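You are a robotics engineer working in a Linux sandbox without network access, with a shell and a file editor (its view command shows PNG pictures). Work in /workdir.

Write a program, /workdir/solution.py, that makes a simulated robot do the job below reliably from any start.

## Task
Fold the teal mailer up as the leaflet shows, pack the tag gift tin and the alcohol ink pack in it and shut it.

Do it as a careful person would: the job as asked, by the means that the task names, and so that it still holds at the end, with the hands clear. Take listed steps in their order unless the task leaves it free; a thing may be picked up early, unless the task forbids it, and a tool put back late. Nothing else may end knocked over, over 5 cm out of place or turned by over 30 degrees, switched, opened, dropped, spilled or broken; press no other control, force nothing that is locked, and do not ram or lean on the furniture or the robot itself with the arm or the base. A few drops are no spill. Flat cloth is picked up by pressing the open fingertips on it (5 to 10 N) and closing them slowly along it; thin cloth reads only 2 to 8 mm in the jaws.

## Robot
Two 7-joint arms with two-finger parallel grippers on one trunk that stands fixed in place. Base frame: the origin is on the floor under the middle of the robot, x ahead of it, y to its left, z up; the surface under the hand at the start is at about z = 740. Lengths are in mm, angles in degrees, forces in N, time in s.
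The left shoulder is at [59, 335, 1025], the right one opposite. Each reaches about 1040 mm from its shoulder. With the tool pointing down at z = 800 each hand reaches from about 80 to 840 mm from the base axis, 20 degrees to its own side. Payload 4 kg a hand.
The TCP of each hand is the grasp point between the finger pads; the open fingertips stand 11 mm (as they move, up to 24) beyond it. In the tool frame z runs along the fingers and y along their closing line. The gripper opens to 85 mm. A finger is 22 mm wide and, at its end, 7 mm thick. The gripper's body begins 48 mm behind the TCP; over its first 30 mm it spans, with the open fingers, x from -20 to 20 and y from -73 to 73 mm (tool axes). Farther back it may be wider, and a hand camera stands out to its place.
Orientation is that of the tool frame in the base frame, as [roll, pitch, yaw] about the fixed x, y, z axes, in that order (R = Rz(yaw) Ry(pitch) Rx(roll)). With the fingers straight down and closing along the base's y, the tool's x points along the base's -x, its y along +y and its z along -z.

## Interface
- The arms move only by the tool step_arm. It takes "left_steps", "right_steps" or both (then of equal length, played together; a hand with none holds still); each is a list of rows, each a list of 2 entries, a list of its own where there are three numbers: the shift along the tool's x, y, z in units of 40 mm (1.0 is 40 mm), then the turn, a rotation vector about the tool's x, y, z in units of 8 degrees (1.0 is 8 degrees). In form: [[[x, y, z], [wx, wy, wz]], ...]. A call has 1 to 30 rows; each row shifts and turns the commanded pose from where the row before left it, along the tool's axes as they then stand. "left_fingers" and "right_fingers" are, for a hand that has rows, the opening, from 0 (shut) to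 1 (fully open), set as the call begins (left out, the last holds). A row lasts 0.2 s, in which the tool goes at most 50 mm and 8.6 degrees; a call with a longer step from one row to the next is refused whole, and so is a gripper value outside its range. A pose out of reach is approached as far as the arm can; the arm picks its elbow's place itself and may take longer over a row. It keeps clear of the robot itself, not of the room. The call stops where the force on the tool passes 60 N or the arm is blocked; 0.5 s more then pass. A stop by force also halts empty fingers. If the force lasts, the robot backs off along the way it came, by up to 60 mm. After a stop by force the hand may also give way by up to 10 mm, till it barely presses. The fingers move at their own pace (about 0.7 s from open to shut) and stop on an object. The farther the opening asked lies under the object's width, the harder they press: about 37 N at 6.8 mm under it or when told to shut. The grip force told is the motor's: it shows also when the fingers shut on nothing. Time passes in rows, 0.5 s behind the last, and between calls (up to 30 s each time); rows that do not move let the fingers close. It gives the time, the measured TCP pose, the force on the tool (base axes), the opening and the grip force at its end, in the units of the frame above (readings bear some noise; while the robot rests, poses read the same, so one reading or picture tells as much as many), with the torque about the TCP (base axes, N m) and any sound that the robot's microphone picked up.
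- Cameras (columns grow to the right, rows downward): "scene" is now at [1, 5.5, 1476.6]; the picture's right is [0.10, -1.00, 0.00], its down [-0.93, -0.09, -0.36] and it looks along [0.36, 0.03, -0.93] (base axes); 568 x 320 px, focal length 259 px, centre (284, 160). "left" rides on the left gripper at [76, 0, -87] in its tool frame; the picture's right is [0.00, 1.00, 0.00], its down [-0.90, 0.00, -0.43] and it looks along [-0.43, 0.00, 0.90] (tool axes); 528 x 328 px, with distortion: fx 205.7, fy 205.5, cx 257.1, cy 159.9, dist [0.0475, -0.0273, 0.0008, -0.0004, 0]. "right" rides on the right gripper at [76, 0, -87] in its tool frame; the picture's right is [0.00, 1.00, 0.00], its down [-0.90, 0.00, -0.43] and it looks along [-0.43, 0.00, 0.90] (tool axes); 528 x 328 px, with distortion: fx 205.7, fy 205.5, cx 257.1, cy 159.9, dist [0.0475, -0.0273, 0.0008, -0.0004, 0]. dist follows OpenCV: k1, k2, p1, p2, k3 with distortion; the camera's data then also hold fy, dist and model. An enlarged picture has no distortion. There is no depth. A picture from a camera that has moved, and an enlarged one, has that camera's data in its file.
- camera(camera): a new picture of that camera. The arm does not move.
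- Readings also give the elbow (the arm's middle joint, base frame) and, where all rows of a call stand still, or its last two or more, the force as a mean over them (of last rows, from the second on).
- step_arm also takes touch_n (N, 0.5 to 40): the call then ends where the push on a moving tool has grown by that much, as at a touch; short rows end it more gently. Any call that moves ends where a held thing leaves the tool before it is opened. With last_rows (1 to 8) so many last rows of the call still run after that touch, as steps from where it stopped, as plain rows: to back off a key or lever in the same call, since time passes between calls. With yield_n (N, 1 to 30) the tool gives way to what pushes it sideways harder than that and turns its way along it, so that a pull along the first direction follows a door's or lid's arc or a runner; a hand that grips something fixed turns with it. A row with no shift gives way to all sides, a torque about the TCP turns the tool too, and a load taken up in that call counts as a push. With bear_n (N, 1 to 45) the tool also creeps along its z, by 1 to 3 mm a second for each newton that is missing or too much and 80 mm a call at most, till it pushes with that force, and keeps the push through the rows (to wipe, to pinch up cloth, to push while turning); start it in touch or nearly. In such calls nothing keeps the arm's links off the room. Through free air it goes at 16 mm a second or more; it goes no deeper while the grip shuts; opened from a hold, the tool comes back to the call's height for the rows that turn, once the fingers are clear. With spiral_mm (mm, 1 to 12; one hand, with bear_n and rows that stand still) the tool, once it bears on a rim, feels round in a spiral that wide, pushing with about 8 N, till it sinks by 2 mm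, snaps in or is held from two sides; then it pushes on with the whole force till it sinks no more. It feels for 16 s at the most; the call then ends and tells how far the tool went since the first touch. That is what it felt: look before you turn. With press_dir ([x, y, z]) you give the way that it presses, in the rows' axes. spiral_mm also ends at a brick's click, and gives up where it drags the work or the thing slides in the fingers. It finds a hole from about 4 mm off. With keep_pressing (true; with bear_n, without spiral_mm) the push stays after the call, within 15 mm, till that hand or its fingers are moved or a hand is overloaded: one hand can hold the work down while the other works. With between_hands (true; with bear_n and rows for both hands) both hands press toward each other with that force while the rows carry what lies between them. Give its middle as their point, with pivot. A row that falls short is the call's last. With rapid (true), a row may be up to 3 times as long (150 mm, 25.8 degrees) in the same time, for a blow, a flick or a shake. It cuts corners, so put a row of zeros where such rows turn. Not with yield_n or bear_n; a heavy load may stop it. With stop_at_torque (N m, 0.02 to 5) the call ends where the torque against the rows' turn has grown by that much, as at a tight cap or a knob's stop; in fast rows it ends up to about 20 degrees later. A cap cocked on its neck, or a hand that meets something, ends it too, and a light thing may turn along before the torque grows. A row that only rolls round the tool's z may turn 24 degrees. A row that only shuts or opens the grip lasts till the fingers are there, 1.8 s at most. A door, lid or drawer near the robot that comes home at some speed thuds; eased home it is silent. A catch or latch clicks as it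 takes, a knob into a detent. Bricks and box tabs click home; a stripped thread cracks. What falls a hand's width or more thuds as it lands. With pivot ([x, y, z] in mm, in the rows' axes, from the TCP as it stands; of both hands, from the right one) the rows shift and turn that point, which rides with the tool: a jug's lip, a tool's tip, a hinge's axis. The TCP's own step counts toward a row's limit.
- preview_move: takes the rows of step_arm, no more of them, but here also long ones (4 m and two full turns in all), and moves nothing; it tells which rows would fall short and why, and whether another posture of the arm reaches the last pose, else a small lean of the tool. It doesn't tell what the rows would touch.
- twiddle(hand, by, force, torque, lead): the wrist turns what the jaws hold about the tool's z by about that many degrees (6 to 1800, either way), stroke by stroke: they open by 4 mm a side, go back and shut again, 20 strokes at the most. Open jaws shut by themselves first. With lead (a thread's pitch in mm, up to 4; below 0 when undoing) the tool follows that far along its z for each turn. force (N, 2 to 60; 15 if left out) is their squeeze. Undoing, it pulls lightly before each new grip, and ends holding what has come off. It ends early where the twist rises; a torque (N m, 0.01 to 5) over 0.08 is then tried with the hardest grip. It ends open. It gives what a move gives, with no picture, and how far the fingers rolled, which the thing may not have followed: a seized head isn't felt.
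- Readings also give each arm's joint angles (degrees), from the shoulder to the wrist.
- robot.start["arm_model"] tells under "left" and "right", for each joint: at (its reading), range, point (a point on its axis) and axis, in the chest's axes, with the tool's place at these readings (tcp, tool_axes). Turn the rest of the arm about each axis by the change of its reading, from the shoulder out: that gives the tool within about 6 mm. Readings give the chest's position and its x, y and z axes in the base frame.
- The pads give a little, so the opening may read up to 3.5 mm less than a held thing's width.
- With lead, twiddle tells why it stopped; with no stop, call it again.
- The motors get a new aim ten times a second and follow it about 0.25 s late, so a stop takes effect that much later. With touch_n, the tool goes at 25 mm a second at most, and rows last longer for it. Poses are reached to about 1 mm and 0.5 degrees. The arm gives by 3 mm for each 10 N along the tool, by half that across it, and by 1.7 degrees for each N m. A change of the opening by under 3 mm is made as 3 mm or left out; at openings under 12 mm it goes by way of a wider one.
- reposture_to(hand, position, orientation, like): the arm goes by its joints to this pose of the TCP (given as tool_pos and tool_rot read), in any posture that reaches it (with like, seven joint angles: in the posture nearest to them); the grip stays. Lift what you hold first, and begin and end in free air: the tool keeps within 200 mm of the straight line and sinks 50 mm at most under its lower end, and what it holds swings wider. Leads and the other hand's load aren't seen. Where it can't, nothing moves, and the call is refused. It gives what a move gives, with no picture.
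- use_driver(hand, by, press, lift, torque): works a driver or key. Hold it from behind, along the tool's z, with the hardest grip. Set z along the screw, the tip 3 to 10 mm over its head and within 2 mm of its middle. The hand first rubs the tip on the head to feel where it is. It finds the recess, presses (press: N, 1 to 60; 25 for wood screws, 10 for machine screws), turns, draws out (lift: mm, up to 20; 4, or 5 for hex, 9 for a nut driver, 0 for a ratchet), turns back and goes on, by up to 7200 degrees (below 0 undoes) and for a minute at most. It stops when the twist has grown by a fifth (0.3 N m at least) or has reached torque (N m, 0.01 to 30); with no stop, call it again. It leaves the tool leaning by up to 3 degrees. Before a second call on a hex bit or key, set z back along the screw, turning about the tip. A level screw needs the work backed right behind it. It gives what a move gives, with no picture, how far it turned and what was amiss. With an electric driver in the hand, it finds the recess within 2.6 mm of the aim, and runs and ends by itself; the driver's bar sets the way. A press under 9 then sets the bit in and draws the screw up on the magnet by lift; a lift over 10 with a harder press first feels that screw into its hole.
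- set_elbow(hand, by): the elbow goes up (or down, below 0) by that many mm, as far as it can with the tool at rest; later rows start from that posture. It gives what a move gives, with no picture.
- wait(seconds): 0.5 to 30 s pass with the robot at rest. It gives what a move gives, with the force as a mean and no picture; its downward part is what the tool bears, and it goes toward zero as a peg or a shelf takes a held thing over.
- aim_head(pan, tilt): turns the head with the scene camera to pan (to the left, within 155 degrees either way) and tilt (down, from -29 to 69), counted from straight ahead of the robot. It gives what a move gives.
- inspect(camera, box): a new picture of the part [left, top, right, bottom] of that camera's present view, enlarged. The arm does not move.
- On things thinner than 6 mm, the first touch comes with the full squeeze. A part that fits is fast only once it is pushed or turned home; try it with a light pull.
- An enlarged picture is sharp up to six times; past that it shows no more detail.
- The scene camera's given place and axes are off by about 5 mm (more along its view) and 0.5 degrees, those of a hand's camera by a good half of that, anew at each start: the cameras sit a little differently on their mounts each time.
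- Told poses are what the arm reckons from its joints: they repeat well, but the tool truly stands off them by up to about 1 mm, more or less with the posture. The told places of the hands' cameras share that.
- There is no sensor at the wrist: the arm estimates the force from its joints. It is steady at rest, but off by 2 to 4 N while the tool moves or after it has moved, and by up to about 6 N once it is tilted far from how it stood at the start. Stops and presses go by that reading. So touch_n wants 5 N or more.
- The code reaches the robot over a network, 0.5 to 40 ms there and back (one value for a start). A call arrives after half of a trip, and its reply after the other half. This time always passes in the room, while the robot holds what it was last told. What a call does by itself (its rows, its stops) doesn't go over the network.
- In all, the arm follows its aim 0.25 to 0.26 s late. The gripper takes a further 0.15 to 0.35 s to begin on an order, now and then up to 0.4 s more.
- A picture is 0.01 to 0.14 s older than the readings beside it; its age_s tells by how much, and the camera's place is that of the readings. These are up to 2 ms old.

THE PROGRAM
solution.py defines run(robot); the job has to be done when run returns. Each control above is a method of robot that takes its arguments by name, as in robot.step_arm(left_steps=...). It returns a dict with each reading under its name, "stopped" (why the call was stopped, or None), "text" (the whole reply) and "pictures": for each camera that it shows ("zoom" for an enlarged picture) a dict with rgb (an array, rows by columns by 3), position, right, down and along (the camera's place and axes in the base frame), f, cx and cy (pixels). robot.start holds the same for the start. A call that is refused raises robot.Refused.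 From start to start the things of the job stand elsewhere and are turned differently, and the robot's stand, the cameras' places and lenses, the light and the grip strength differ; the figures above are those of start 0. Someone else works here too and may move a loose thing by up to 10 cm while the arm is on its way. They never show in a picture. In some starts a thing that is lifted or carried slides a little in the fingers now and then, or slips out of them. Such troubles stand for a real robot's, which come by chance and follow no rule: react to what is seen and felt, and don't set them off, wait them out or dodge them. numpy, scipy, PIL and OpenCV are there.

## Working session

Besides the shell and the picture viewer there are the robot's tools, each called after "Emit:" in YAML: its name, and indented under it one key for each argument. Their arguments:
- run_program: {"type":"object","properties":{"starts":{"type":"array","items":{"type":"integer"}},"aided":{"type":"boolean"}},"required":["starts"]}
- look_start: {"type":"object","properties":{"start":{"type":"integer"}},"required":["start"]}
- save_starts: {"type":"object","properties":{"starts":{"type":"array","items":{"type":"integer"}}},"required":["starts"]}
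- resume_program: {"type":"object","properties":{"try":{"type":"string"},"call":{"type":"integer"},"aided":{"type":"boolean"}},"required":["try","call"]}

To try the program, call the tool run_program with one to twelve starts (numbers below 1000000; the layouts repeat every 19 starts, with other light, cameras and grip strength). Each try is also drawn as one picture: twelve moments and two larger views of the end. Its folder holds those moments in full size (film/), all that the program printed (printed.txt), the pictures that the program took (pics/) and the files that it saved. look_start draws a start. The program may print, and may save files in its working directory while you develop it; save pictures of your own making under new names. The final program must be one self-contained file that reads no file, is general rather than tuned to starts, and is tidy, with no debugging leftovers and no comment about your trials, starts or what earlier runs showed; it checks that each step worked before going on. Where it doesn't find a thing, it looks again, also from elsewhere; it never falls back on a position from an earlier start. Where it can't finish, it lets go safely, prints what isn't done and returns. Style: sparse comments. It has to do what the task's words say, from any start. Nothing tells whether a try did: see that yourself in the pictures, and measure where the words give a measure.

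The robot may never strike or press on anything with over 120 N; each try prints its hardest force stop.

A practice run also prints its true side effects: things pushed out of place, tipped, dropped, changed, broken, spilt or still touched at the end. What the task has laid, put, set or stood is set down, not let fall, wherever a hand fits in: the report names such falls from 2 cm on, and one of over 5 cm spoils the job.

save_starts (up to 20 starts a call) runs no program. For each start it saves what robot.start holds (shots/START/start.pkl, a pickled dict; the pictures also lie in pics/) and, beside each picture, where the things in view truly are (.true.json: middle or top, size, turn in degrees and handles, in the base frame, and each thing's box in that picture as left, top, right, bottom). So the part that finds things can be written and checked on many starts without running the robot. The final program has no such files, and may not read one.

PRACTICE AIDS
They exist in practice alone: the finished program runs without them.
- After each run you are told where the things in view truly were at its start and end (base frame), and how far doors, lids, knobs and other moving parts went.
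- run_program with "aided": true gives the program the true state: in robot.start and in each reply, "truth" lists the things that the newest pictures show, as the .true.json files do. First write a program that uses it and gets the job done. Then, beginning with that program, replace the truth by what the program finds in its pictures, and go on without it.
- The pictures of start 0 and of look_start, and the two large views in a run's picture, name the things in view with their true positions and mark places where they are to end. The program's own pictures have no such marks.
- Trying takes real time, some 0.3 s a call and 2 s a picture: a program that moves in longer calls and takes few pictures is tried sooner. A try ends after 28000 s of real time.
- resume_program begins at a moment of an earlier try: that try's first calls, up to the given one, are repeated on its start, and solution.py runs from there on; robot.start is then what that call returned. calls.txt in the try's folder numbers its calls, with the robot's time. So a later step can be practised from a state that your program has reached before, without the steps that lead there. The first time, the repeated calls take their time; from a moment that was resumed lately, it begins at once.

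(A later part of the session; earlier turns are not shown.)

Emit:
run_program:
  starts: [6,14,13]
  aided: true

```text
start 6: the program ran to its end; ended at 126 s after 115 calls; force stops 0; side effects: none; picture: runs/061_start6/film.png
truly, at the start (base frame, mm): teal mailer middle [455.0, 28.0, 741.0], turned 154.0 degrees; tag gift tin middle [332.0, 317.0, 748.0], turned 175.0 degrees; teal mailer inside top [453.0, 24.0, 743.0], turned 154.0 degrees; alcohol ink pack middle [437.0, -321.0, 754.0], turned 22.0 degrees; teal mailer left lid wing middle [471.0, -181.0, 741.0], turned to 0.0 degrees (shut 90.0, open 0.0); teal mailer left back ear middle [518.0, -104.0, 741.0], turned to 0.0 degrees (shut 90.0, open 0.0); teal mailer lid middle [374.0, -134.0, 741.0], turned to -0.0 degrees (shut 90.0, open 0.0); teal mailer left outer wall middle [569.0, -29.0, 741.0], turned to -0.0 degrees (shut 90.0, open 0.0); teal mailer left wall top middle [603.0, -46.0, 741.0], turned to 0.0 degrees (shut 90.0, open 0.0); teal mailer back wall middle [414.0, -54.0, 741.0], turned to -0.0 degrees (shut 90.0, open 0.0); teal mailer left inner wall middle [637.0, -62.0, 741.0], turned to 0.0 degrees (shut 90.0, open 0.0); teal mailer right front ear middle [392.0, 160.0, 741.0], turned to -0.0 degrees (shut 90.0, open 0.0); teal mailer tuck flap middle [336.0, -210.0, 741.0], turned to -0.0 degrees (shut 90.0, open 0.0); teal mailer front wall middle [495.0, 109.0, 741.0], turned to 0.0 degrees (shut 90.0, open 0.0); teal mailer right outer wall middle [340.0, 85.0, 741.0], turned to -0.0 degrees (shut 90.0, open 0.0); teal mailer right wall top middle [306.0, 102.0, 741.0], turned to 0.0 degrees (shut 90.0, open 0.0)
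truly, at the end (base frame, mm): teal mailer middle [381.0, 24.0, 742.0], turned -97.0 degrees; tag gift tin middle [331.0, 336.0, 748.0], turned 180.0 degrees; teal mailer inside top [385.0, 23.0, 743.0], turned -97.0 degrees; alcohol ink pack middle [441.0, -339.0, 754.0], turned 0.0 degrees; teal mailer left back ear middle [485.0, 127.0, 742.0], turned to -0.0 degrees (shut 90.0, open 0.0); teal mailer right lid wing middle [547.0, -106.0, 742.0], turned to 0.0 degrees (shut 90.0, open 0.0); teal mailer left lid wing middle [574.0, 108.0, 742.0], turned to 0.1 degrees (shut 90.0, open 0.0); teal mailer right back ear middle [456.0, -102.0, 742.0], turned to 0.1 degrees (shut 90.0, open 0.0); teal mailer left outer wall middle [398.0, 151.0, 742.0], turned to 0.0 degrees (shut 90.0, open 0.0); teal mailer left wall top middle [402.0, 188.0, 742.0], turned to 0.2 degrees (shut 90.0, open 0.0); teal mailer left inner wall middle [407.0, 225.0, 742.0], turned to 0.1 degrees (shut 90.0, open 0.0); teal mailer back wall middle [472.0, 12.0, 742.0], turned to -0.0 degrees (shut 90.0, open 0.0); teal mailer right wall top middle [361.0, -141.0, 742.0], turned to 0.0 degrees (shut 90.0, open 0.0); teal mailer lid middle [560.0, 1.0, 742.0], turned to 0.0 degrees (shut 90.0, open 0.0); teal mailer right outer wall middle [365.0, -103.0, 742.0], turned to -0.0 degrees (shut 90.0, open 0.0); teal mailer right inner wall middle [356.0, -178.0, 742.0], turned to 0.0 degrees (shut 90.0, open 0.0)
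truly, parts that move: teal mailer left lid wing turns from 90 (shut) to 0 (open) degrees: 0 at the start, 0 to 0.3 on the way, 0.1 at the end; teal mailer left back ear turns from 90 (shut) to 0 (open) degrees: 0 at the start, 0 to 0 on the way, -0 at the end; teal mailer lid turns from 90 (shut) to 0 (open) degrees: -0 at the start, -0 to 0.1 on the way, 0 at the end; teal mailer left outer wall turns from 90 (shut) to 0 (open) degrees: -0 at the start, -0 to -0 on the way, 0 at the end; teal mailer left wall top turns from 90 (shut) to 0 (open) degrees: 0 at the start, 0 to 0.2 on the way, 0.2 at the end; teal mailer back wall turns from 90 (shut) to 0 (open) degrees: -0 at the start, -0.1 to -0 on the way, -0 at the end; teal mailer left inner wall turns from 90 (shut) to 0 (open) degrees: 0 at the start, 0 to 0.1 on the way, 0.1 at the end; teal mailer right front ear turns from 90 (shut) to 0 (open) degrees: -0 at the start, -0 to -0 on the way, 0 at the end
Not done: turning the blank (the blank does not come into place).

start 14: the program ran to its end; ended at 79 s after 79 calls; force stops 0; side effects: none; picture: runs/061_start14/film.png
truly, at the start (base frame, mm): teal mailer middle [501.0, -71.0, 742.0], turned -169.0 degrees; tag gift tin middle [496.0, 270.0, 748.0], turned -32.0 degrees; teal mailer inside top [501.0, -75.0, 743.0], turned -169.0 degrees; alcohol ink pack middle [393.0, -383.0, 754.0], turned -28.0 degrees; teal mailer right lid wing middle [428.0, -268.0, 741.0], turned to 0.0 degrees (shut 90.0, open 0.0); teal mailer lid middle [534.0, -248.0, 741.0], turned to 0.0 degrees (shut 90.0, open 0.0); teal mailer tuck flap middle [549.0, -333.0, 742.0], turned to 0.0 degrees (shut 90.0, open 0.0); teal mailer right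 back ear middle [404.0, -180.0, 742.0], turned to -0.0 degrees (shut 90.0, open 0.0); teal mailer back wall middle [517.0, -160.0, 742.0], turned to -0.0 degrees (shut 90.0, open 0.0); teal mailer left lid wing middle [639.0, -228.0, 742.0], turned to 0.0 degrees (shut 90.0, open 0.0); teal mailer right outer wall middle [375.0, -94.0, 742.0], turned to 0.0 degrees (shut 90.0, open 0.0); teal mailer left back ear middle [630.0, -138.0, 742.0], turned to 0.0 degrees (shut 90.0, open 0.0); teal mailer right wall top middle [338.0, -101.0, 742.0], turned to -0.0 degrees (shut 90.0, open 0.0); teal mailer front wall middle [484.0, 18.0, 742.0], turned to -0.0 degrees (shut 90.0, open 0.0); teal mailer right inner wall middle [301.0, -108.0, 742.0], turned to -0.0 degrees (shut 90.0, open 0.0); teal mailer right front ear middle [371.0, -4.0, 742.0], turned to -0.0 degrees (shut 90.0, open 0.0)
truly, at the end (base frame, mm): teal mailer middle [415.0, 7.0, 742.0], turned -92.0 degrees; tag gift tin middle [503.0, 340.0, 748.0], turned 0.0 degrees; teal mailer inside top [419.0, 7.0, 743.0], turned -92.0 degrees; alcohol ink pack middle [393.0, -383.0, 754.0], turned -28.0 degrees; teal mailer left inner wall middle [421.0, 210.0, 742.0], turned to 0.0 degrees (shut 90.0, open 0.0); teal mailer right inner wall middle [409.0, -196.0, 742.0], turned to 0.0 degrees (shut 90.0, open 0.0); teal mailer left wall top middle [420.0, 173.0, 742.0], turned to 0.4 degrees (shut 90.0, open 0.0); teal mailer right wall top middle [410.0, -159.0, 742.0], turned to 0.0 degrees (shut 90.0, open 0.0); teal mailer left outer wall middle [419.0, 135.0, 742.0], turned to -0.0 degrees (shut 90.0, open 0.0); teal mailer right outer wall middle [411.0, -121.0, 742.0], turned to -0.0 degrees (shut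 90.0, open 0.0); teal mailer left back ear middle [508.0, 120.0, 742.0], turned to 0.0 degrees (shut 90.0, open 0.0); teal mailer right back ear middle [501.0, -111.0, 742.0], turned to 0.0 degrees (shut 90.0, open 0.0); teal mailer left front ear middle [329.0, 125.0, 742.0], turned to 0.1 degrees (shut 90.0, open 0.0); teal mailer right front ear middle [322.0, -105.0, 742.0], turned to 0.1 degrees (shut 90.0, open 0.0); teal mailer right lid wing middle [592.0, -106.0, 742.0], turned to 0.0 degrees (shut 90.0, open 0.0); teal mailer left lid wing middle [598.0, 109.0, 742.0], turned to 0.0 degrees (shut 90.0, open 0.0)
truly, parts that move: teal mailer right lid wing turns from 90 (shut) to 0 (open) degrees: 0 at the start, 0 to 0 on the way, 0 at the end; teal mailer lid turns from 90 (shut) to 0 (open) degrees: 0 at the start, 0 to 0 on the way, 0 at the end; teal mailer tuck flap turns from 90 (shut) to 0 (open) degrees: 0 at the start, 0 to 0.3 on the way, 0.3 at the end; teal mailer right back ear turns from 90 (shut) to 0 (open) degrees: -0 at the start, -0 to 0.1 on the way, 0 at the end; teal mailer back wall turns from 90 (shut) to 0 (open) degrees: -0 at the start, -0 to -0 on the way, -0 at the end; teal mailer left lid wing turns from 90 (shut) to 0 (open) degrees: 0 at the start, 0 to 0.2 on the way, 0 at the end; teal mailer right outer wall turns from 90 (shut) to 0 (open) degrees: 0 at the start, 0 to 0 on the way, -0 at the end; teal mailer left back ear turns from 90 (shut) to 0 (open) degrees: 0 at the start, 0 to 0.1 on the way, 0 at the end

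start 13: the program ran to its end; ended at 57 s after 66 calls; force stops 0; side effects: none; picture: runs/061_start13/film.png
truly, at the start (base frame, mm): teal mailer middle [523.0, 114.0, 741.0], turned -58.0 degrees; tag gift tin middle [503.0, 381.0, 748.0], turned -147.0 degrees; teal mailer inside top [527.0, 116.0, 743.0], turned -58.0 degrees; alcohol ink pack middle [549.0, -365.0, 754.0], turned 62.0 degrees; teal mailer right front ear middle [509.0, -32.0, 741.0], turned to -0.0 degrees (shut 90.0, open 0.0); teal mailer left inner wall middle [415.0, 285.0, 741.0], turned to 0.0 degrees (shut 90.0, open 0.0); teal mailer left wall top middle [434.0, 254.0, 741.0], turned to 0.0 degrees (shut 90.0, open 0.0); teal mailer left outer wall middle [455.0, 222.0, 741.0], turned to -0.0 degrees (shut 90.0, open 0.0); teal mailer left back ear middle [537.0, 259.0, 741.0], turned to 0.0 degrees (shut 90.0, open 0.0); teal mailer front wall middle [447.0, 65.0, 741.0], turned to 0.0 degrees (shut 90.0, open 0.0); teal mailer left front ear middle [386.0, 163.0, 741.0], turned to -0.0 degrees (shut 90.0, open 0.0); teal mailer right wall top middle [612.0, -27.0, 741.0], turned to 0.0 degrees (shut 90.0, open 0.0); teal mailer right outer wall middle [592.0, 5.0, 741.0], turned to -0.0 degrees (shut 90.0, open 0.0); teal mailer right inner wall middle [632.0, -58.0, 741.0], turned to 0.0 degrees (shut 90.0, open 0.0); teal mailer left lid wing middle [618.0, 301.0, 741.0], turned to 0.0 degrees (shut 90.0, open 0.0); teal mailer back wall middle [600.0, 162.0, 741.0], turned to -0.0 degrees (shut 90.0, open 0.0)
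truly, at the end (base frame, mm): teal mailer middle [420.0, -1.0, 742.0], turned -89.0 degrees; tag gift tin middle [503.0, 381.0, 748.0], turned -147.0 degrees; teal mailer inside top [424.0, -1.0, 743.0], turned -89.0 degrees; alcohol ink pack middle [549.0, -365.0, 754.0], turned 62.0 degrees; teal mailer left inner wall middle [418.0, 202.0, 742.0], turned to 0.0 degrees (shut 90.0, open 0.0); teal mailer right inner wall middle [422.0, -204.0, 742.0], turned to 0.0 degrees (shut 90.0, open 0.0); teal mailer left wall top middle [418.0, 165.0, 742.0], turned to 0.1 degrees (shut 90.0, open 0.0); teal mailer right wall top middle [422.0, -167.0, 742.0], turned to 0.4 degrees (shut 90.0, open 0.0); teal mailer left outer wall middle [419.0, 127.0, 742.0], turned to -0.0 degrees (shut 90.0, open 0.0); teal mailer right outer wall middle [421.0, -129.0, 742.0], turned to -0.0 degrees (shut 90.0, open 0.0); teal mailer left back ear middle [509.0, 115.0, 742.0], turned to 0.0 degrees (shut 90.0, open 0.0); teal mailer right back ear middle [511.0, -115.0, 742.0], turned to 0.0 degrees (shut 90.0, open 0.0); teal mailer right front ear middle [331.0, -117.0, 742.0], turned to 0.0 degrees (shut 90.0, open 0.0); teal mailer left front ear middle [329.0, 114.0, 742.0], turned to 0.2 degrees (shut 90.0, open 0.0); teal mailer left lid wing middle [599.0, 109.0, 742.0], turned to 0.1 degrees (shut 90.0, open 0.0); teal mailer right lid wing middle [601.0, -107.0, 742.0], turned to 0.1 degrees (shut 90.0, open 0.0)
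truly, parts that move: teal mailer right front ear turns from 90 (shut) to 0 (open) degrees: -0 at the start, -0 to -0 on the way, 0 at the end; teal mailer left inner wall turns from 90 (shut) to 0 (open) degrees: 0 at the start, 0 to 0 on the way, 0 at the end; teal mailer left wall top turns from 90 (shut) to 0 (open) degrees: 0 at the start, 0 to 0.1 on the way, 0.1 at the end; teal mailer left outer wall turns from 90 (shut) to 0 (open) degrees: -0 at the start, -0 to -0 on the way, -0 at the end; teal mailer left back ear turns from 90 (shut) to 0 (open) degrees: 0 at the start, 0 to 0 on the way, 0 at the end; teal mailer front wall turns from 90 (shut) to 0 (open) degrees: 0 at the start, 0 to 0 on the way, 0 at the end; teal mailer left front ear turns from 90 (shut) to 0 (open) degrees: -0 at the start, -0 to 0.2 on the way, 0.2 at the end; teal mailer right wall top turns from 90 (shut) to 0 (open) degrees: 0 at the start, 0 to 0.5 on the way, 0.4 at the end
```

```bash
cd /workdir; dev/lg
```

```text
#### 061_start13
== finding the blank t=0.0
 V1 t=10 q0.96 (522 114 -57.6) err -1 0 0.4
 mounts [-0. -1.3 13.7 -0. 0.4 -0.4] [-2.8 -0.8 7.8 -0.2 0. -0.2] [4.6 1.1 -2.5 0.3 -0. -0.1]
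 table 304.0 772.0 [-552. 720.] places [492. 0.] [420. 0. 740.] [470. 0. 740.]
== clearing the table t=10.1
 V2 t=13 q0.97 (522 114 -57.6) err -1 0 0.4
 room for alcohol ink pack 41.574425
 room for tag gift tin 26.58511
== turning the blank t=13.1
 V3 t=15 q0.97 (522 114 -57.6) err -1 0 0.4
 J left [-22 43 -35 90 23 55 39] el [319 443 1337]
 J right [22 62 -23 44 19 60 86] el [408 -198 1221]
 V4 t=19 q0.93 (524 114 -57.6) err 1 0 0.4
touch t=21.0 | l e[0.4 -0.8 1.5] F[0.1 -1.1 4.9] w0.0 j43,36 | r e[0.3 -0. 0.8] F[-0.3 0.1 1.8] w0.0 j50,85
shoved t=26.2 | l e[1.7 0. 3.9] F[-0.2 1.8 6.4] w0.0 j50,40 | r e[1.7 1.5 4.5] F[0.6 4. 6.4] w0.0 j44,57
 J left [4 54 -33 87 35 50 40] el [397 310 1276]
 J right [16 50 -12 87 13 44 57] el [368 -248 1299]
 V5 t=32 q0.12 (437 1 -87.2) err -33 -5 -9.2 LID=-5
 V6 t=32 q0.95 (469 8 -78.1) err -1 2 -0.1
 J left [-4 46 -35 83 27 59 42] el [359 360 1319]
 J right [13 52 -16 63 12 66 74] el [383 -263 1286]
 V7 t=35 q0.93 (471 6 -78.0) err 1 0 -0.0
touch t=37.0 | l e[0.6 -0.9 1.8] F[0.3 -0.4 5.4] w0.0 j48,39 | r e[-0. -0.2 1.8] F[-0.3 -1.5 3.8] w0.0 j56,73
shoved t=40.0 | l e[1.1 0.8 3.4] F[-0.7 1.6 7.4] w0.0 j50,40 | r e[-0.2 1.1 3.5] F[-0.9 2.5 6.1] w0.0 j44,58
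 J left [5 54 -32 87 34 50 40] el [396 307 1277]
 J right [17 49 -11 88 12 44 58] el [365 -243 1301]
 V8 t=45 q0.94 (440 -2 -85.6) err -1 1 0.4 LID=-1
 J left [-2 47 -37 83 30 60 45] el [365 347 1315]
 J right [12 45 -13 76 10 60 68] el [352 -272 1322]
 V9 t=48 q0.92 (442 -3 -85.6) err 1 -0 0.4 RFE=4
touch t=50.2 | l e[0.5 -0.8 2.] F[0.5 -0.6 4.2] w0.0 j50,42 | r e[0.1 -0. 1.7] F[-0.3 0.7 3.3] w0.0 j48,66
shoved t=52.6 | l e[1.3 0. 0.4] F[-1. 2.3 2.6] w0.0 j49,40 | r e[0.2 -1. 1.] F[-1. 1.6 0.2] w0.0 j44,58
 J left [5 54 -32 87 35 49 40] el [397 306 1275]
 J right [17 49 -10 88 11 44 58] el [366 -241 1300]
 V10 t=56 q0.95 (420 1 -89.4) err -0 2 -0.4
== end t=56.5
#### 061_start14
== finding the blank t=0.0
 J right [-43 38 -86 98 38 82 131] el [239 -510 1360]
 reposture 3.8 s
 J right [-4 13 -16 99 4 68 167] el [155 -342 1434]
 V1 t=12 q0.97 (500 -70 -169.2) err -1 1 -0.2
 mounts [-1.1 -0.3 -3.8 0.2 0.1 0.1] [-3.9 2.8 3.2 0.1 -0.1 0.1] [1.2 -0.4 -1.4 -0. -0.2 0.]
 table 256.0 744.0 [-604. 720.] places [450. 0.] [420. 0. 740.] [470. 0. 740.]
== clearing the table t=12.1
 V2 t=15 q0.97 (500 -70 -169.2) err -1 1 -0.2
 room for alcohol ink pack 39.419716
 room for tag gift tin 0.0
 item tag gift tin [494.3 271.8] 147 err [-1.7 1.8] -1
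 grip 57.2 17.7
 spot [500. 340. 740.] 0.0 -32.96728170125709
 grip 57.2 17.9
down 1 t=25.9 | l e[-0.8 -0.1 0.4] F[0.2 2. 0.2] w57.2 j32,0
down -2 t=27.0 | l e[-0.7 -0.2 1.8] F[0.7 1.8 3.9] w57.2 j32,0
== turning the blank t=33.8
 V3 t=35 q0.96 (500 -70 -169.2) err -1 1 -0.2
 J left [26 63 -32 50 28 48 119] el [399 174 1220]
 J right [13 20 5 126 -17 35 16] el [201 -303 1420]
 V4 t=39 q0.86 (500 -72 -169.5) err -1 -1 -0.5
touch t=41.7 | l e[-0.2 -0. 0.7] F[-0.9 1.1 1.3] w0.0 j38,118 | r e[0.4 -0.5 1.3] F[1.3 1.1 4.6] w0.0 j16,27
shoved t=48.3 | l e[2.9 -0.7 4.7] F[4.4 1.1 10.1] w0.0 j45,59 | r e[1.6 -2.5 3.8] F[4.5 -0.2 8.4] w0.0 j44,62
 J left [17 49 -10 87 10 45 59] el [365 241 1300]
 J right [20 49 -6 88 7 44 62] el [360 -229 1302]
 V5 t=52 q0.05 (421 7 -91.8) err -30 -28 22.2
 V6 t=52 q0.94 (451 35 -114.0) err -0 0 -0.0
 J left [11 52 -16 63 11 66 88] el [385 271 1286]
 J right [16 36 -4 95 -1 49 47] el [296 -267 1367]
 V7 t=55 q0.92 (451 34 -114.0) err 0 -1 -0.0
touch t=57.7 | l e[-0.1 -0. 1.4] F[0.1 2.3 4.] w0.0 j55,88 | r e[-0.2 -0.1 1.4] F[-0.2 -1. 3.7] w0.0 j36,48
shoved t=61.8 | l e[2.3 -1.7 3.8] F[2.5 -3.2 9.3] w0.0 j44,62 | r e[-0.2 -1.1 1.1] F[2.5 -1.5 3.9] w0.0 j44,60
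 J left [20 49 -6 88 6 44 62] el [360 229 1302]
 J right [19 49 -7 88 8 44 60] el [363 -232 1300]
 V8 t=67 q0.95 (431 22 -97.6) err 1 0 0.4
 J left [13 44 -9 78 6 58 75] el [345 270 1329]
 J right [15 40 -8 87 5 53 58] el [321 -264 1348]
 V9 t=70 q0.93 (431 21 -97.5) err 1 -1 0.5
touch t=71.8 | l e[0.3 0.3 1.8] F[1.7 0.7 3.8] w0.0 j47,74 | r e[-0.6 -0.4 1.8] F[1.2 -2.2 4.7] w0.0 j42,57
shoved t=75.2 | l e[0.9 -1.5 0.8] F[1.5 -1.1 4.7] w0.0 j44,63 | r e[-0.1 -1. 0.6] F[0.3 -2.1 3.5] w0.0 j44,60
 J left [20 49 -4 88 5 44 63] el [360 224 1301]
 J right [18 49 -8 88 9 44 60] el [365 -236 1299]
 V10 t=79 q0.97 (415 7 -91.6) err 0 0 0.4
== end t=79.0
#### 061_start6
== finding the blank t=0.0
 V1 t=8 q0.96 (455 27 -206.5) err 0 -1 -0.5
 mounts [3.9 -3.6 3.4 -0.1 -0.3 -0.2] [0.2 -2.1 -3.7 0. -0.3 0.1] [1.4 1.4 -1.1 0.1 -0. -0.1]
 table 204.0 688.0 [-608. 720.] places [408. 0.] [376. 0. 740.] [470. 0. 740.]
== clearing the table t=8.1
 V2 t=11 q0.97 (455 27 -206.5) err 0 -1 -0.5
 room for alcohol ink pack 0.0
 item alcohol ink pack [437.3 -323.4] 21 err [0.3 -2.4] -1
 grip 53.9 26.3
 spot [440. -340. 740.] -360.0 -338.8798339012909
 grip 53.9 26.1
down 1 t=22.4 | r e[-0.1 -0.5 0.4] F[0.6 -0.6 0.9] w53.9 j25,1
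down -2 t=23.5 | r e[-0.3 -0.6 2.5] F[0.8 -0.3 6.2] w53.9 j25,1
 room for tag gift tin 4.625
 item tag gift tin [332.6 318.5] 174 err [0.6 1.5] -1
 grip 56.7 30.2
 spot [332. 336. 740.] 0.0 -5.543425120696838
 grip 56.7 30.1
down 1 t=41.7 | l e[0.1 0.2 0.1] F[0.9 -0.3 -2.6] w56.7 j10,7
down -2 t=42.8 | l e[-0.8 -0.3 2.6] F[1.9 0.2 3.5] w56.7 j10,8
== turning the blank t=49.6
 V3 t=51 q0.97 (455 26 -206.5) err 0 -2 -0.5
 J left [52 25 -9 116 0 33 -33] el [175 193 1406]
 J right [-4 40 -31 94 16 49 123] el [326 -357 1350]
 V4 t=54 q0.91 (457 27 -206.6) err 2 -1 -0.6
touch t=56.7 | l e[-0. 0.1 1.5] F[1.3 -1.6 1.6] w0.0 j17,-33 | r e[0.8 -0.6 1.5] F[-0.2 0.9 4.] w0.0 j37,120
shoved t=60.5 | l e[0.4 -0. 2.9] F[4.5 -1.2 5.4] w0.0 j23,-51 | r e[0.9 -0. 3.] F[-0. 4.2 8.1] w0.0 j42,136
 J left [57 40 0 111 -11 23 -51] el [211 106 1347]
 J right [8 53 -32 89 28 42 136] el [393 -293 1279]
 V5 t=68 q0.96 (430 62 -186.9) err 1 -1 0.1
 J left [64 27 8 112 -13 35 -41] el [147 159 1399]
 J right [-2 49 -42 82 28 57 130] el [376 -346 1303]
 V6 t=71 q0.85 (432 62 -187.2) err 3 -1 -0.2
touch t=73.3 | l e[0.4 -0.1 1.4] F[1.8 -1.9 1.1] w0.0 j20,-36 | r e[-0.5 -0.3 1.3] F[1.4 0.5 4.3] w0.0 j47,127
shoved t=75.8 | l e[1.1 -0.5 2.7] F[1.5 -2.1 3.6] w0.0 j24,-42 | r e[0.5 1. 2.9] F[1.1 3.1 8.5] w0.0 j46,130
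 J left [61 40 6 111 -20 24 -42] el [198 97 1347]
 J right [4 56 -40 88 36 46 130] el [406 -315 1264]
 V7 t=83 q0.96 (420 66 -181.7) err 0 -2 0.3
 J left [31 53 -11 60 3 63 144] el [349 164 1281]
 J right [30 19 -20 129 2 27 -52] el [181 -267 1423]
 V8 t=87 q0.95 (419 65 -181.6) err -1 -3 0.4
touch t=89.7 | l e[-0.3 0. 1.5] F[0.4 -1. -1.9] w0.0 j52,144 | r e[-0.1 0.1 1.1] F[0.8 0.1 2.7] w0.0 j7,-55
shoved t=95.7 | l e[1.2 -1.2 3.8] F[2.9 -1.2 6.3] w0.0 j40,80 | r e[0.8 -0.7 4.3] F[4.3 0.8 10.3] w0.0 j48,30
 J left [35 46 16 97 -18 40 80] el [309 161 1319]
 J right [2 53 -39 96 43 48 30] el [392 -327 1283]
 V9 t=101 q0.06 (374 -7 -88.6) err -23 -62 32.4
 V10 t=101 q0.96 (398 53 -121.5) err 1 -2 -0.5
 J left [27 45 12 75 -14 60 110] el [330 199 1320]
 J right [-5 35 -40 108 26 45 10] el [295 -357 1373]
 V11 t=104 q0.96 (398 52 -121.4) err 1 -3 -0.4
touch t=106.6 | l e[0.2 1. 1.5] F[-1.6 0.8 2.2] w0.0 j48,112 | r e[0. -0.2 1.4] F[1.4 0.2 4.3] w0.0 j31,3
shoved t=110.4 | l e[1.7 -1.1 3.9] F[1.4 -2.5 6.1] w0.0 j42,84 | r e[-0.4 -2.8 3.7] F[4.2 -4. 10.] w0.0 j48,31
 J left [39 46 21 97 -23 42 84] el [302 144 1314]
 J right [2 52 -38 96 42 48 31] el [391 -323 1285]
 V12 t=114 q0.13 (374 26 -98.9) err -10 -11 6.1
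 V13 t=114 q0.95 (385 35 -105.5) err 1 -2 -0.5
 J left [32 41 21 86 -19 56 101] el [300 189 1341]
 J right [-5 40 -42 100 31 52 24] el [326 -359 1349]
 V14 t=118 q0.94 (386 35 -105.4) err 2 -2 -0.4
touch t=120.5 | l e[-0.2 0. 2.2] F[-1.3 0.4 -0.5] w0.0 j45,104 | r e[-0. -0.8 1.7] F[2.4 -0.5 5.8] w0.0 j39,19
shoved t=124.0 | l e[1.2 -1.5 3.2] F[-0.7 -4.9 4.2] w0.0 j42,87 | r e[-0.6 -1.8 0.8] F[1.3 -3. 3.1] w0.0 j48,31
 J left [40 46 24 97 -26 42 87] el [298 137 1313]
 J right [3 52 -38 96 42 48 31] el [391 -322 1284]
STUCK the blank does not come into place
Not done: turning the blank (the blank does not come into place).
```

```bash
cd /workdir; ls; ls dev; wc -l dev/*.py; cat dev/core.py
```

```text
dev
pics
runs
shots
solution.py
start0
view
core.py
core_old.py
dbg.py
dbg_old.py
e1.py
e2.py
e3.py
e4.py
e5.py
e6.py
g
g2.py
geo.py
head.py
job.py
job_old.py
kin.py
lg
lib.py
mk
r.py
see.py
sh.py
v.py
vis.py
   150 dev/core.py
   133 dev/core_old.py
    86 dev/dbg.py
    56 dev/dbg_old.py
    26 dev/e1.py
    28 dev/e2.py
    23 dev/e3.py
    15 dev/e4.py
    37 dev/e5.py
    40 dev/e6.py
     9 dev/g2.py
    77 dev/geo.py
     1 dev/head.py
   662 dev/job.py
   432 dev/job_old.py
    29 dev/kin.py
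    89 dev/lib.py
     6 dev/r.py
   243 dev/see.py
    10 dev/sh.py
    25 dev/v.py
    25 dev/vis.py
  2202 total
import cv2
import numpy as np
from scipy.spatial.transform import Rotation

TABLE = 740.0
TIP = 24.2
HANDS = ("left", "right")
SIDE = {"left": -1, "right": 1}
OTHER = {"left": "right", "right": "left"}
X, Y, Z = np.eye(3)


class Stuck(Exception):
    """A step did not go as it should."""


def vec(*a):
    return np.array(a, float)


def sin(a):
    return np.sin(np.radians(a))


def cos(a):
    return np.cos(np.radians(a))


def spin(axis, a):
    return Rotation.from_rotvec(np.asarray(axis, float) * np.radians(a)).as_matrix()


def wrap(a, period=360):
    return (a + period / 2) % period - period / 2


def tool_axes(cam, lx, ly):
    """Fingers down, hand camera toward the azimuth cam, the hand's top leaning by (lx, ly) degrees."""
    return spin((-ly, lx, 0), 1) @ spin(Z, cam) @ np.diag([1.0, -1.0, -1.0])


def tool_angles(R, near):
    up = -R[:, 2]
    lean = up[:2] / max(np.hypot(*up[:2]), 1e-9) * np.degrees(np.arccos(min(up[2], 1)))
    x = tool_axes(0, *lean).T @ R[:, 0]
    return np.r_[near + wrap(-np.degrees(np.arctan2(x[1], x[0])) - near), lean]


def tip_length(opening):
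    return TIP - 13.2 * (opening / 85) ** 2.5


class Frame:
    """A place on the table. A hand's pose is [x, y, z, cam, lx, ly] in the base frame."""

    def __init__(self, x, y, yaw):
        self.yaw, self.o, self.R = yaw, vec(x, y, TABLE), spin(Z, yaw)

    def world(self, p):
        return np.asarray(p, float) @ self.R.T + self.o

    def local(self, p):
        return (np.asarray(p, float) - self.o) @ self.R

    def pose(self, p, cam, lean=(0, 0), point=(0, 0, TIP)):
        tcp = np.asarray(p, float) - tool_axes(cam, *lean) @ point
        return np.r_[self.world(tcp), cam + self.yaw, self.R[:2, :2] @ lean]


class Arms:
    def __init__(self, robot):
        self.robot, self.last = robot, robot.start
        self.aim, self.holding = {}, False
        for hand in HANDS:
            self.aim[hand] = vec(0, 0, 0, -180 + SIDE[hand] * (self.last[hand + "_joint angles"][6] - 160), 0, 0)
            self.aim[hand] = self.measured(hand)

    def measured(self, hand):
        R = Rotation.from_euler("xyz", self.last[hand + "_tool_rot"], degrees=True).as_matrix()
        return np.r_[self.last[hand + "_tool_pos"], tool_angles(R, self.aim[hand][3])]

    def force(self, hand):
        return np.array(self.last[hand + "_ft_force"])

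    def opening(self, hand):
        return self.last[hand + "_gripper_width"]

    def rows(self, hand, path):
        rows = []
        for a, b in zip([self.aim[hand], *path], path):
            Ra, Rb = tool_axes(*a[3:]), tool_axes(*b[3:])
            turn = np.degrees(Rotation.from_matrix(Ra.T @ Rb).as_rotvec())
            rows.append([(Ra.T @ (b[:3] - a[:3]) / 40).tolist(), (turn / 8).tolist()])
        return rows

    def tangled(self, hand):
        elbow = self.last[hand + "_elbow"]
        return self.last[hand + "_joint angles"][5] < 12 or not 250 < abs(elbow[1]) < 480 or elbow[2] < 1330

    def reposture(self, hand, pose):
        """Goes to the pose with the elbow up. False if the robot finds no way."""
        roll = float(np.clip(160 + (pose[3] + 180) * SIDE[hand], -170, 170))
        turn = Rotation.from_matrix(tool_axes(*pose[3:])).as_euler("xyz", degrees=True)
        t0 = self.last['clock']  #D
        try:
            self.last = self.robot.reposture_to(hand=hand, position=pose[:3].tolist(), orientation=turn.tolist(),
                                                like=[0, 15, -15, 105, 5, 66, roll])
        except self.robot.Refused:
            log('  REFUSED reposture', hand, repr(sys.exc_info()[1])[:300]); joints(self, hand)  #D
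            return False
        trace(self.last); log('  reposture %.1f s' % (self.last['clock'] - t0)); joints(self, hand)  #D
        self.aim[hand] = pose
        if self.last["stopped"]:
            self.aim[hand] = self.measured(hand)
            raise Stuck(f"the {hand} arm was stopped")
        return True

    def go(self, ways, grip=None, speed=35, rest=0, **options):
        """Moves the hands through their poses together, at speed mm a row. False if a touch ended the move."""
        grip = grip or {}
        ways = {h: np.vstack([self.aim[h], np.reshape(ways.get(h, []), (-1, 6))]) for h in HANDS if h in ways or h in grip}
        n = max(map(len, ways.values()))
        ways = {h: np.vstack([w, *[w[-1]] * (n - len(w))]) for h, w in ways.items()}
        paths = {h: [] for h in ways}
        for i in range(n - 1):
            steps = [w[i + 1] - w[i] for w in ways.values()]
            k = max(max(np.linalg.norm(d[:3]) / speed, np.linalg.norm(d[3:]) / 7.5) for d in steps)
            for h, w in ways.items():
                paths[h] += list(np.linspace(w[i], w[i + 1], int(np.ceil(max(k, 0.5))) + 1)[1:])
        paths = {h: p + [ways[h][-1]] * rest for h, p in paths.items()}
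        while any(paths.values()):
            part = {h: p[:30] for h, p in paths.items()}
            call = {h + "_steps": self.rows(h, p) for h, p in part.items()}
            call.update({h + "_fingers": float(np.clip(w / 85, 0, 1)) for h, w in grip.items()})
            watch(self, part, grip)  #D
            self.last = self.robot.step_arm(**call, **options)
            trace(self.last)  #D
            stop, short = self.last["stopped"] or "", "out of reach" in self.last["text"]
            if not stop and not short:
                self.aim.update({h: p[-1] for h, p in part.items()})
                paths = {h: p[30:] for h, p in paths.items()}
                continue
            self.aim.update({h: self.measured(h) for h in part})
            if "touch_n" in options and not short and "limit" not in stop and "held thing" not in stop:
                return False
            if "held thing" not in stop or self.holding:
                raise Stuck(stop or "a hand could not reach its place")
            done = np.argmin(sum(np.linalg.norm(np.array(p) - self.aim[h], axis=1) for h, p in part.items()))
            paths = {h: p[done:] for h, p in paths.items()}
        return True
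```

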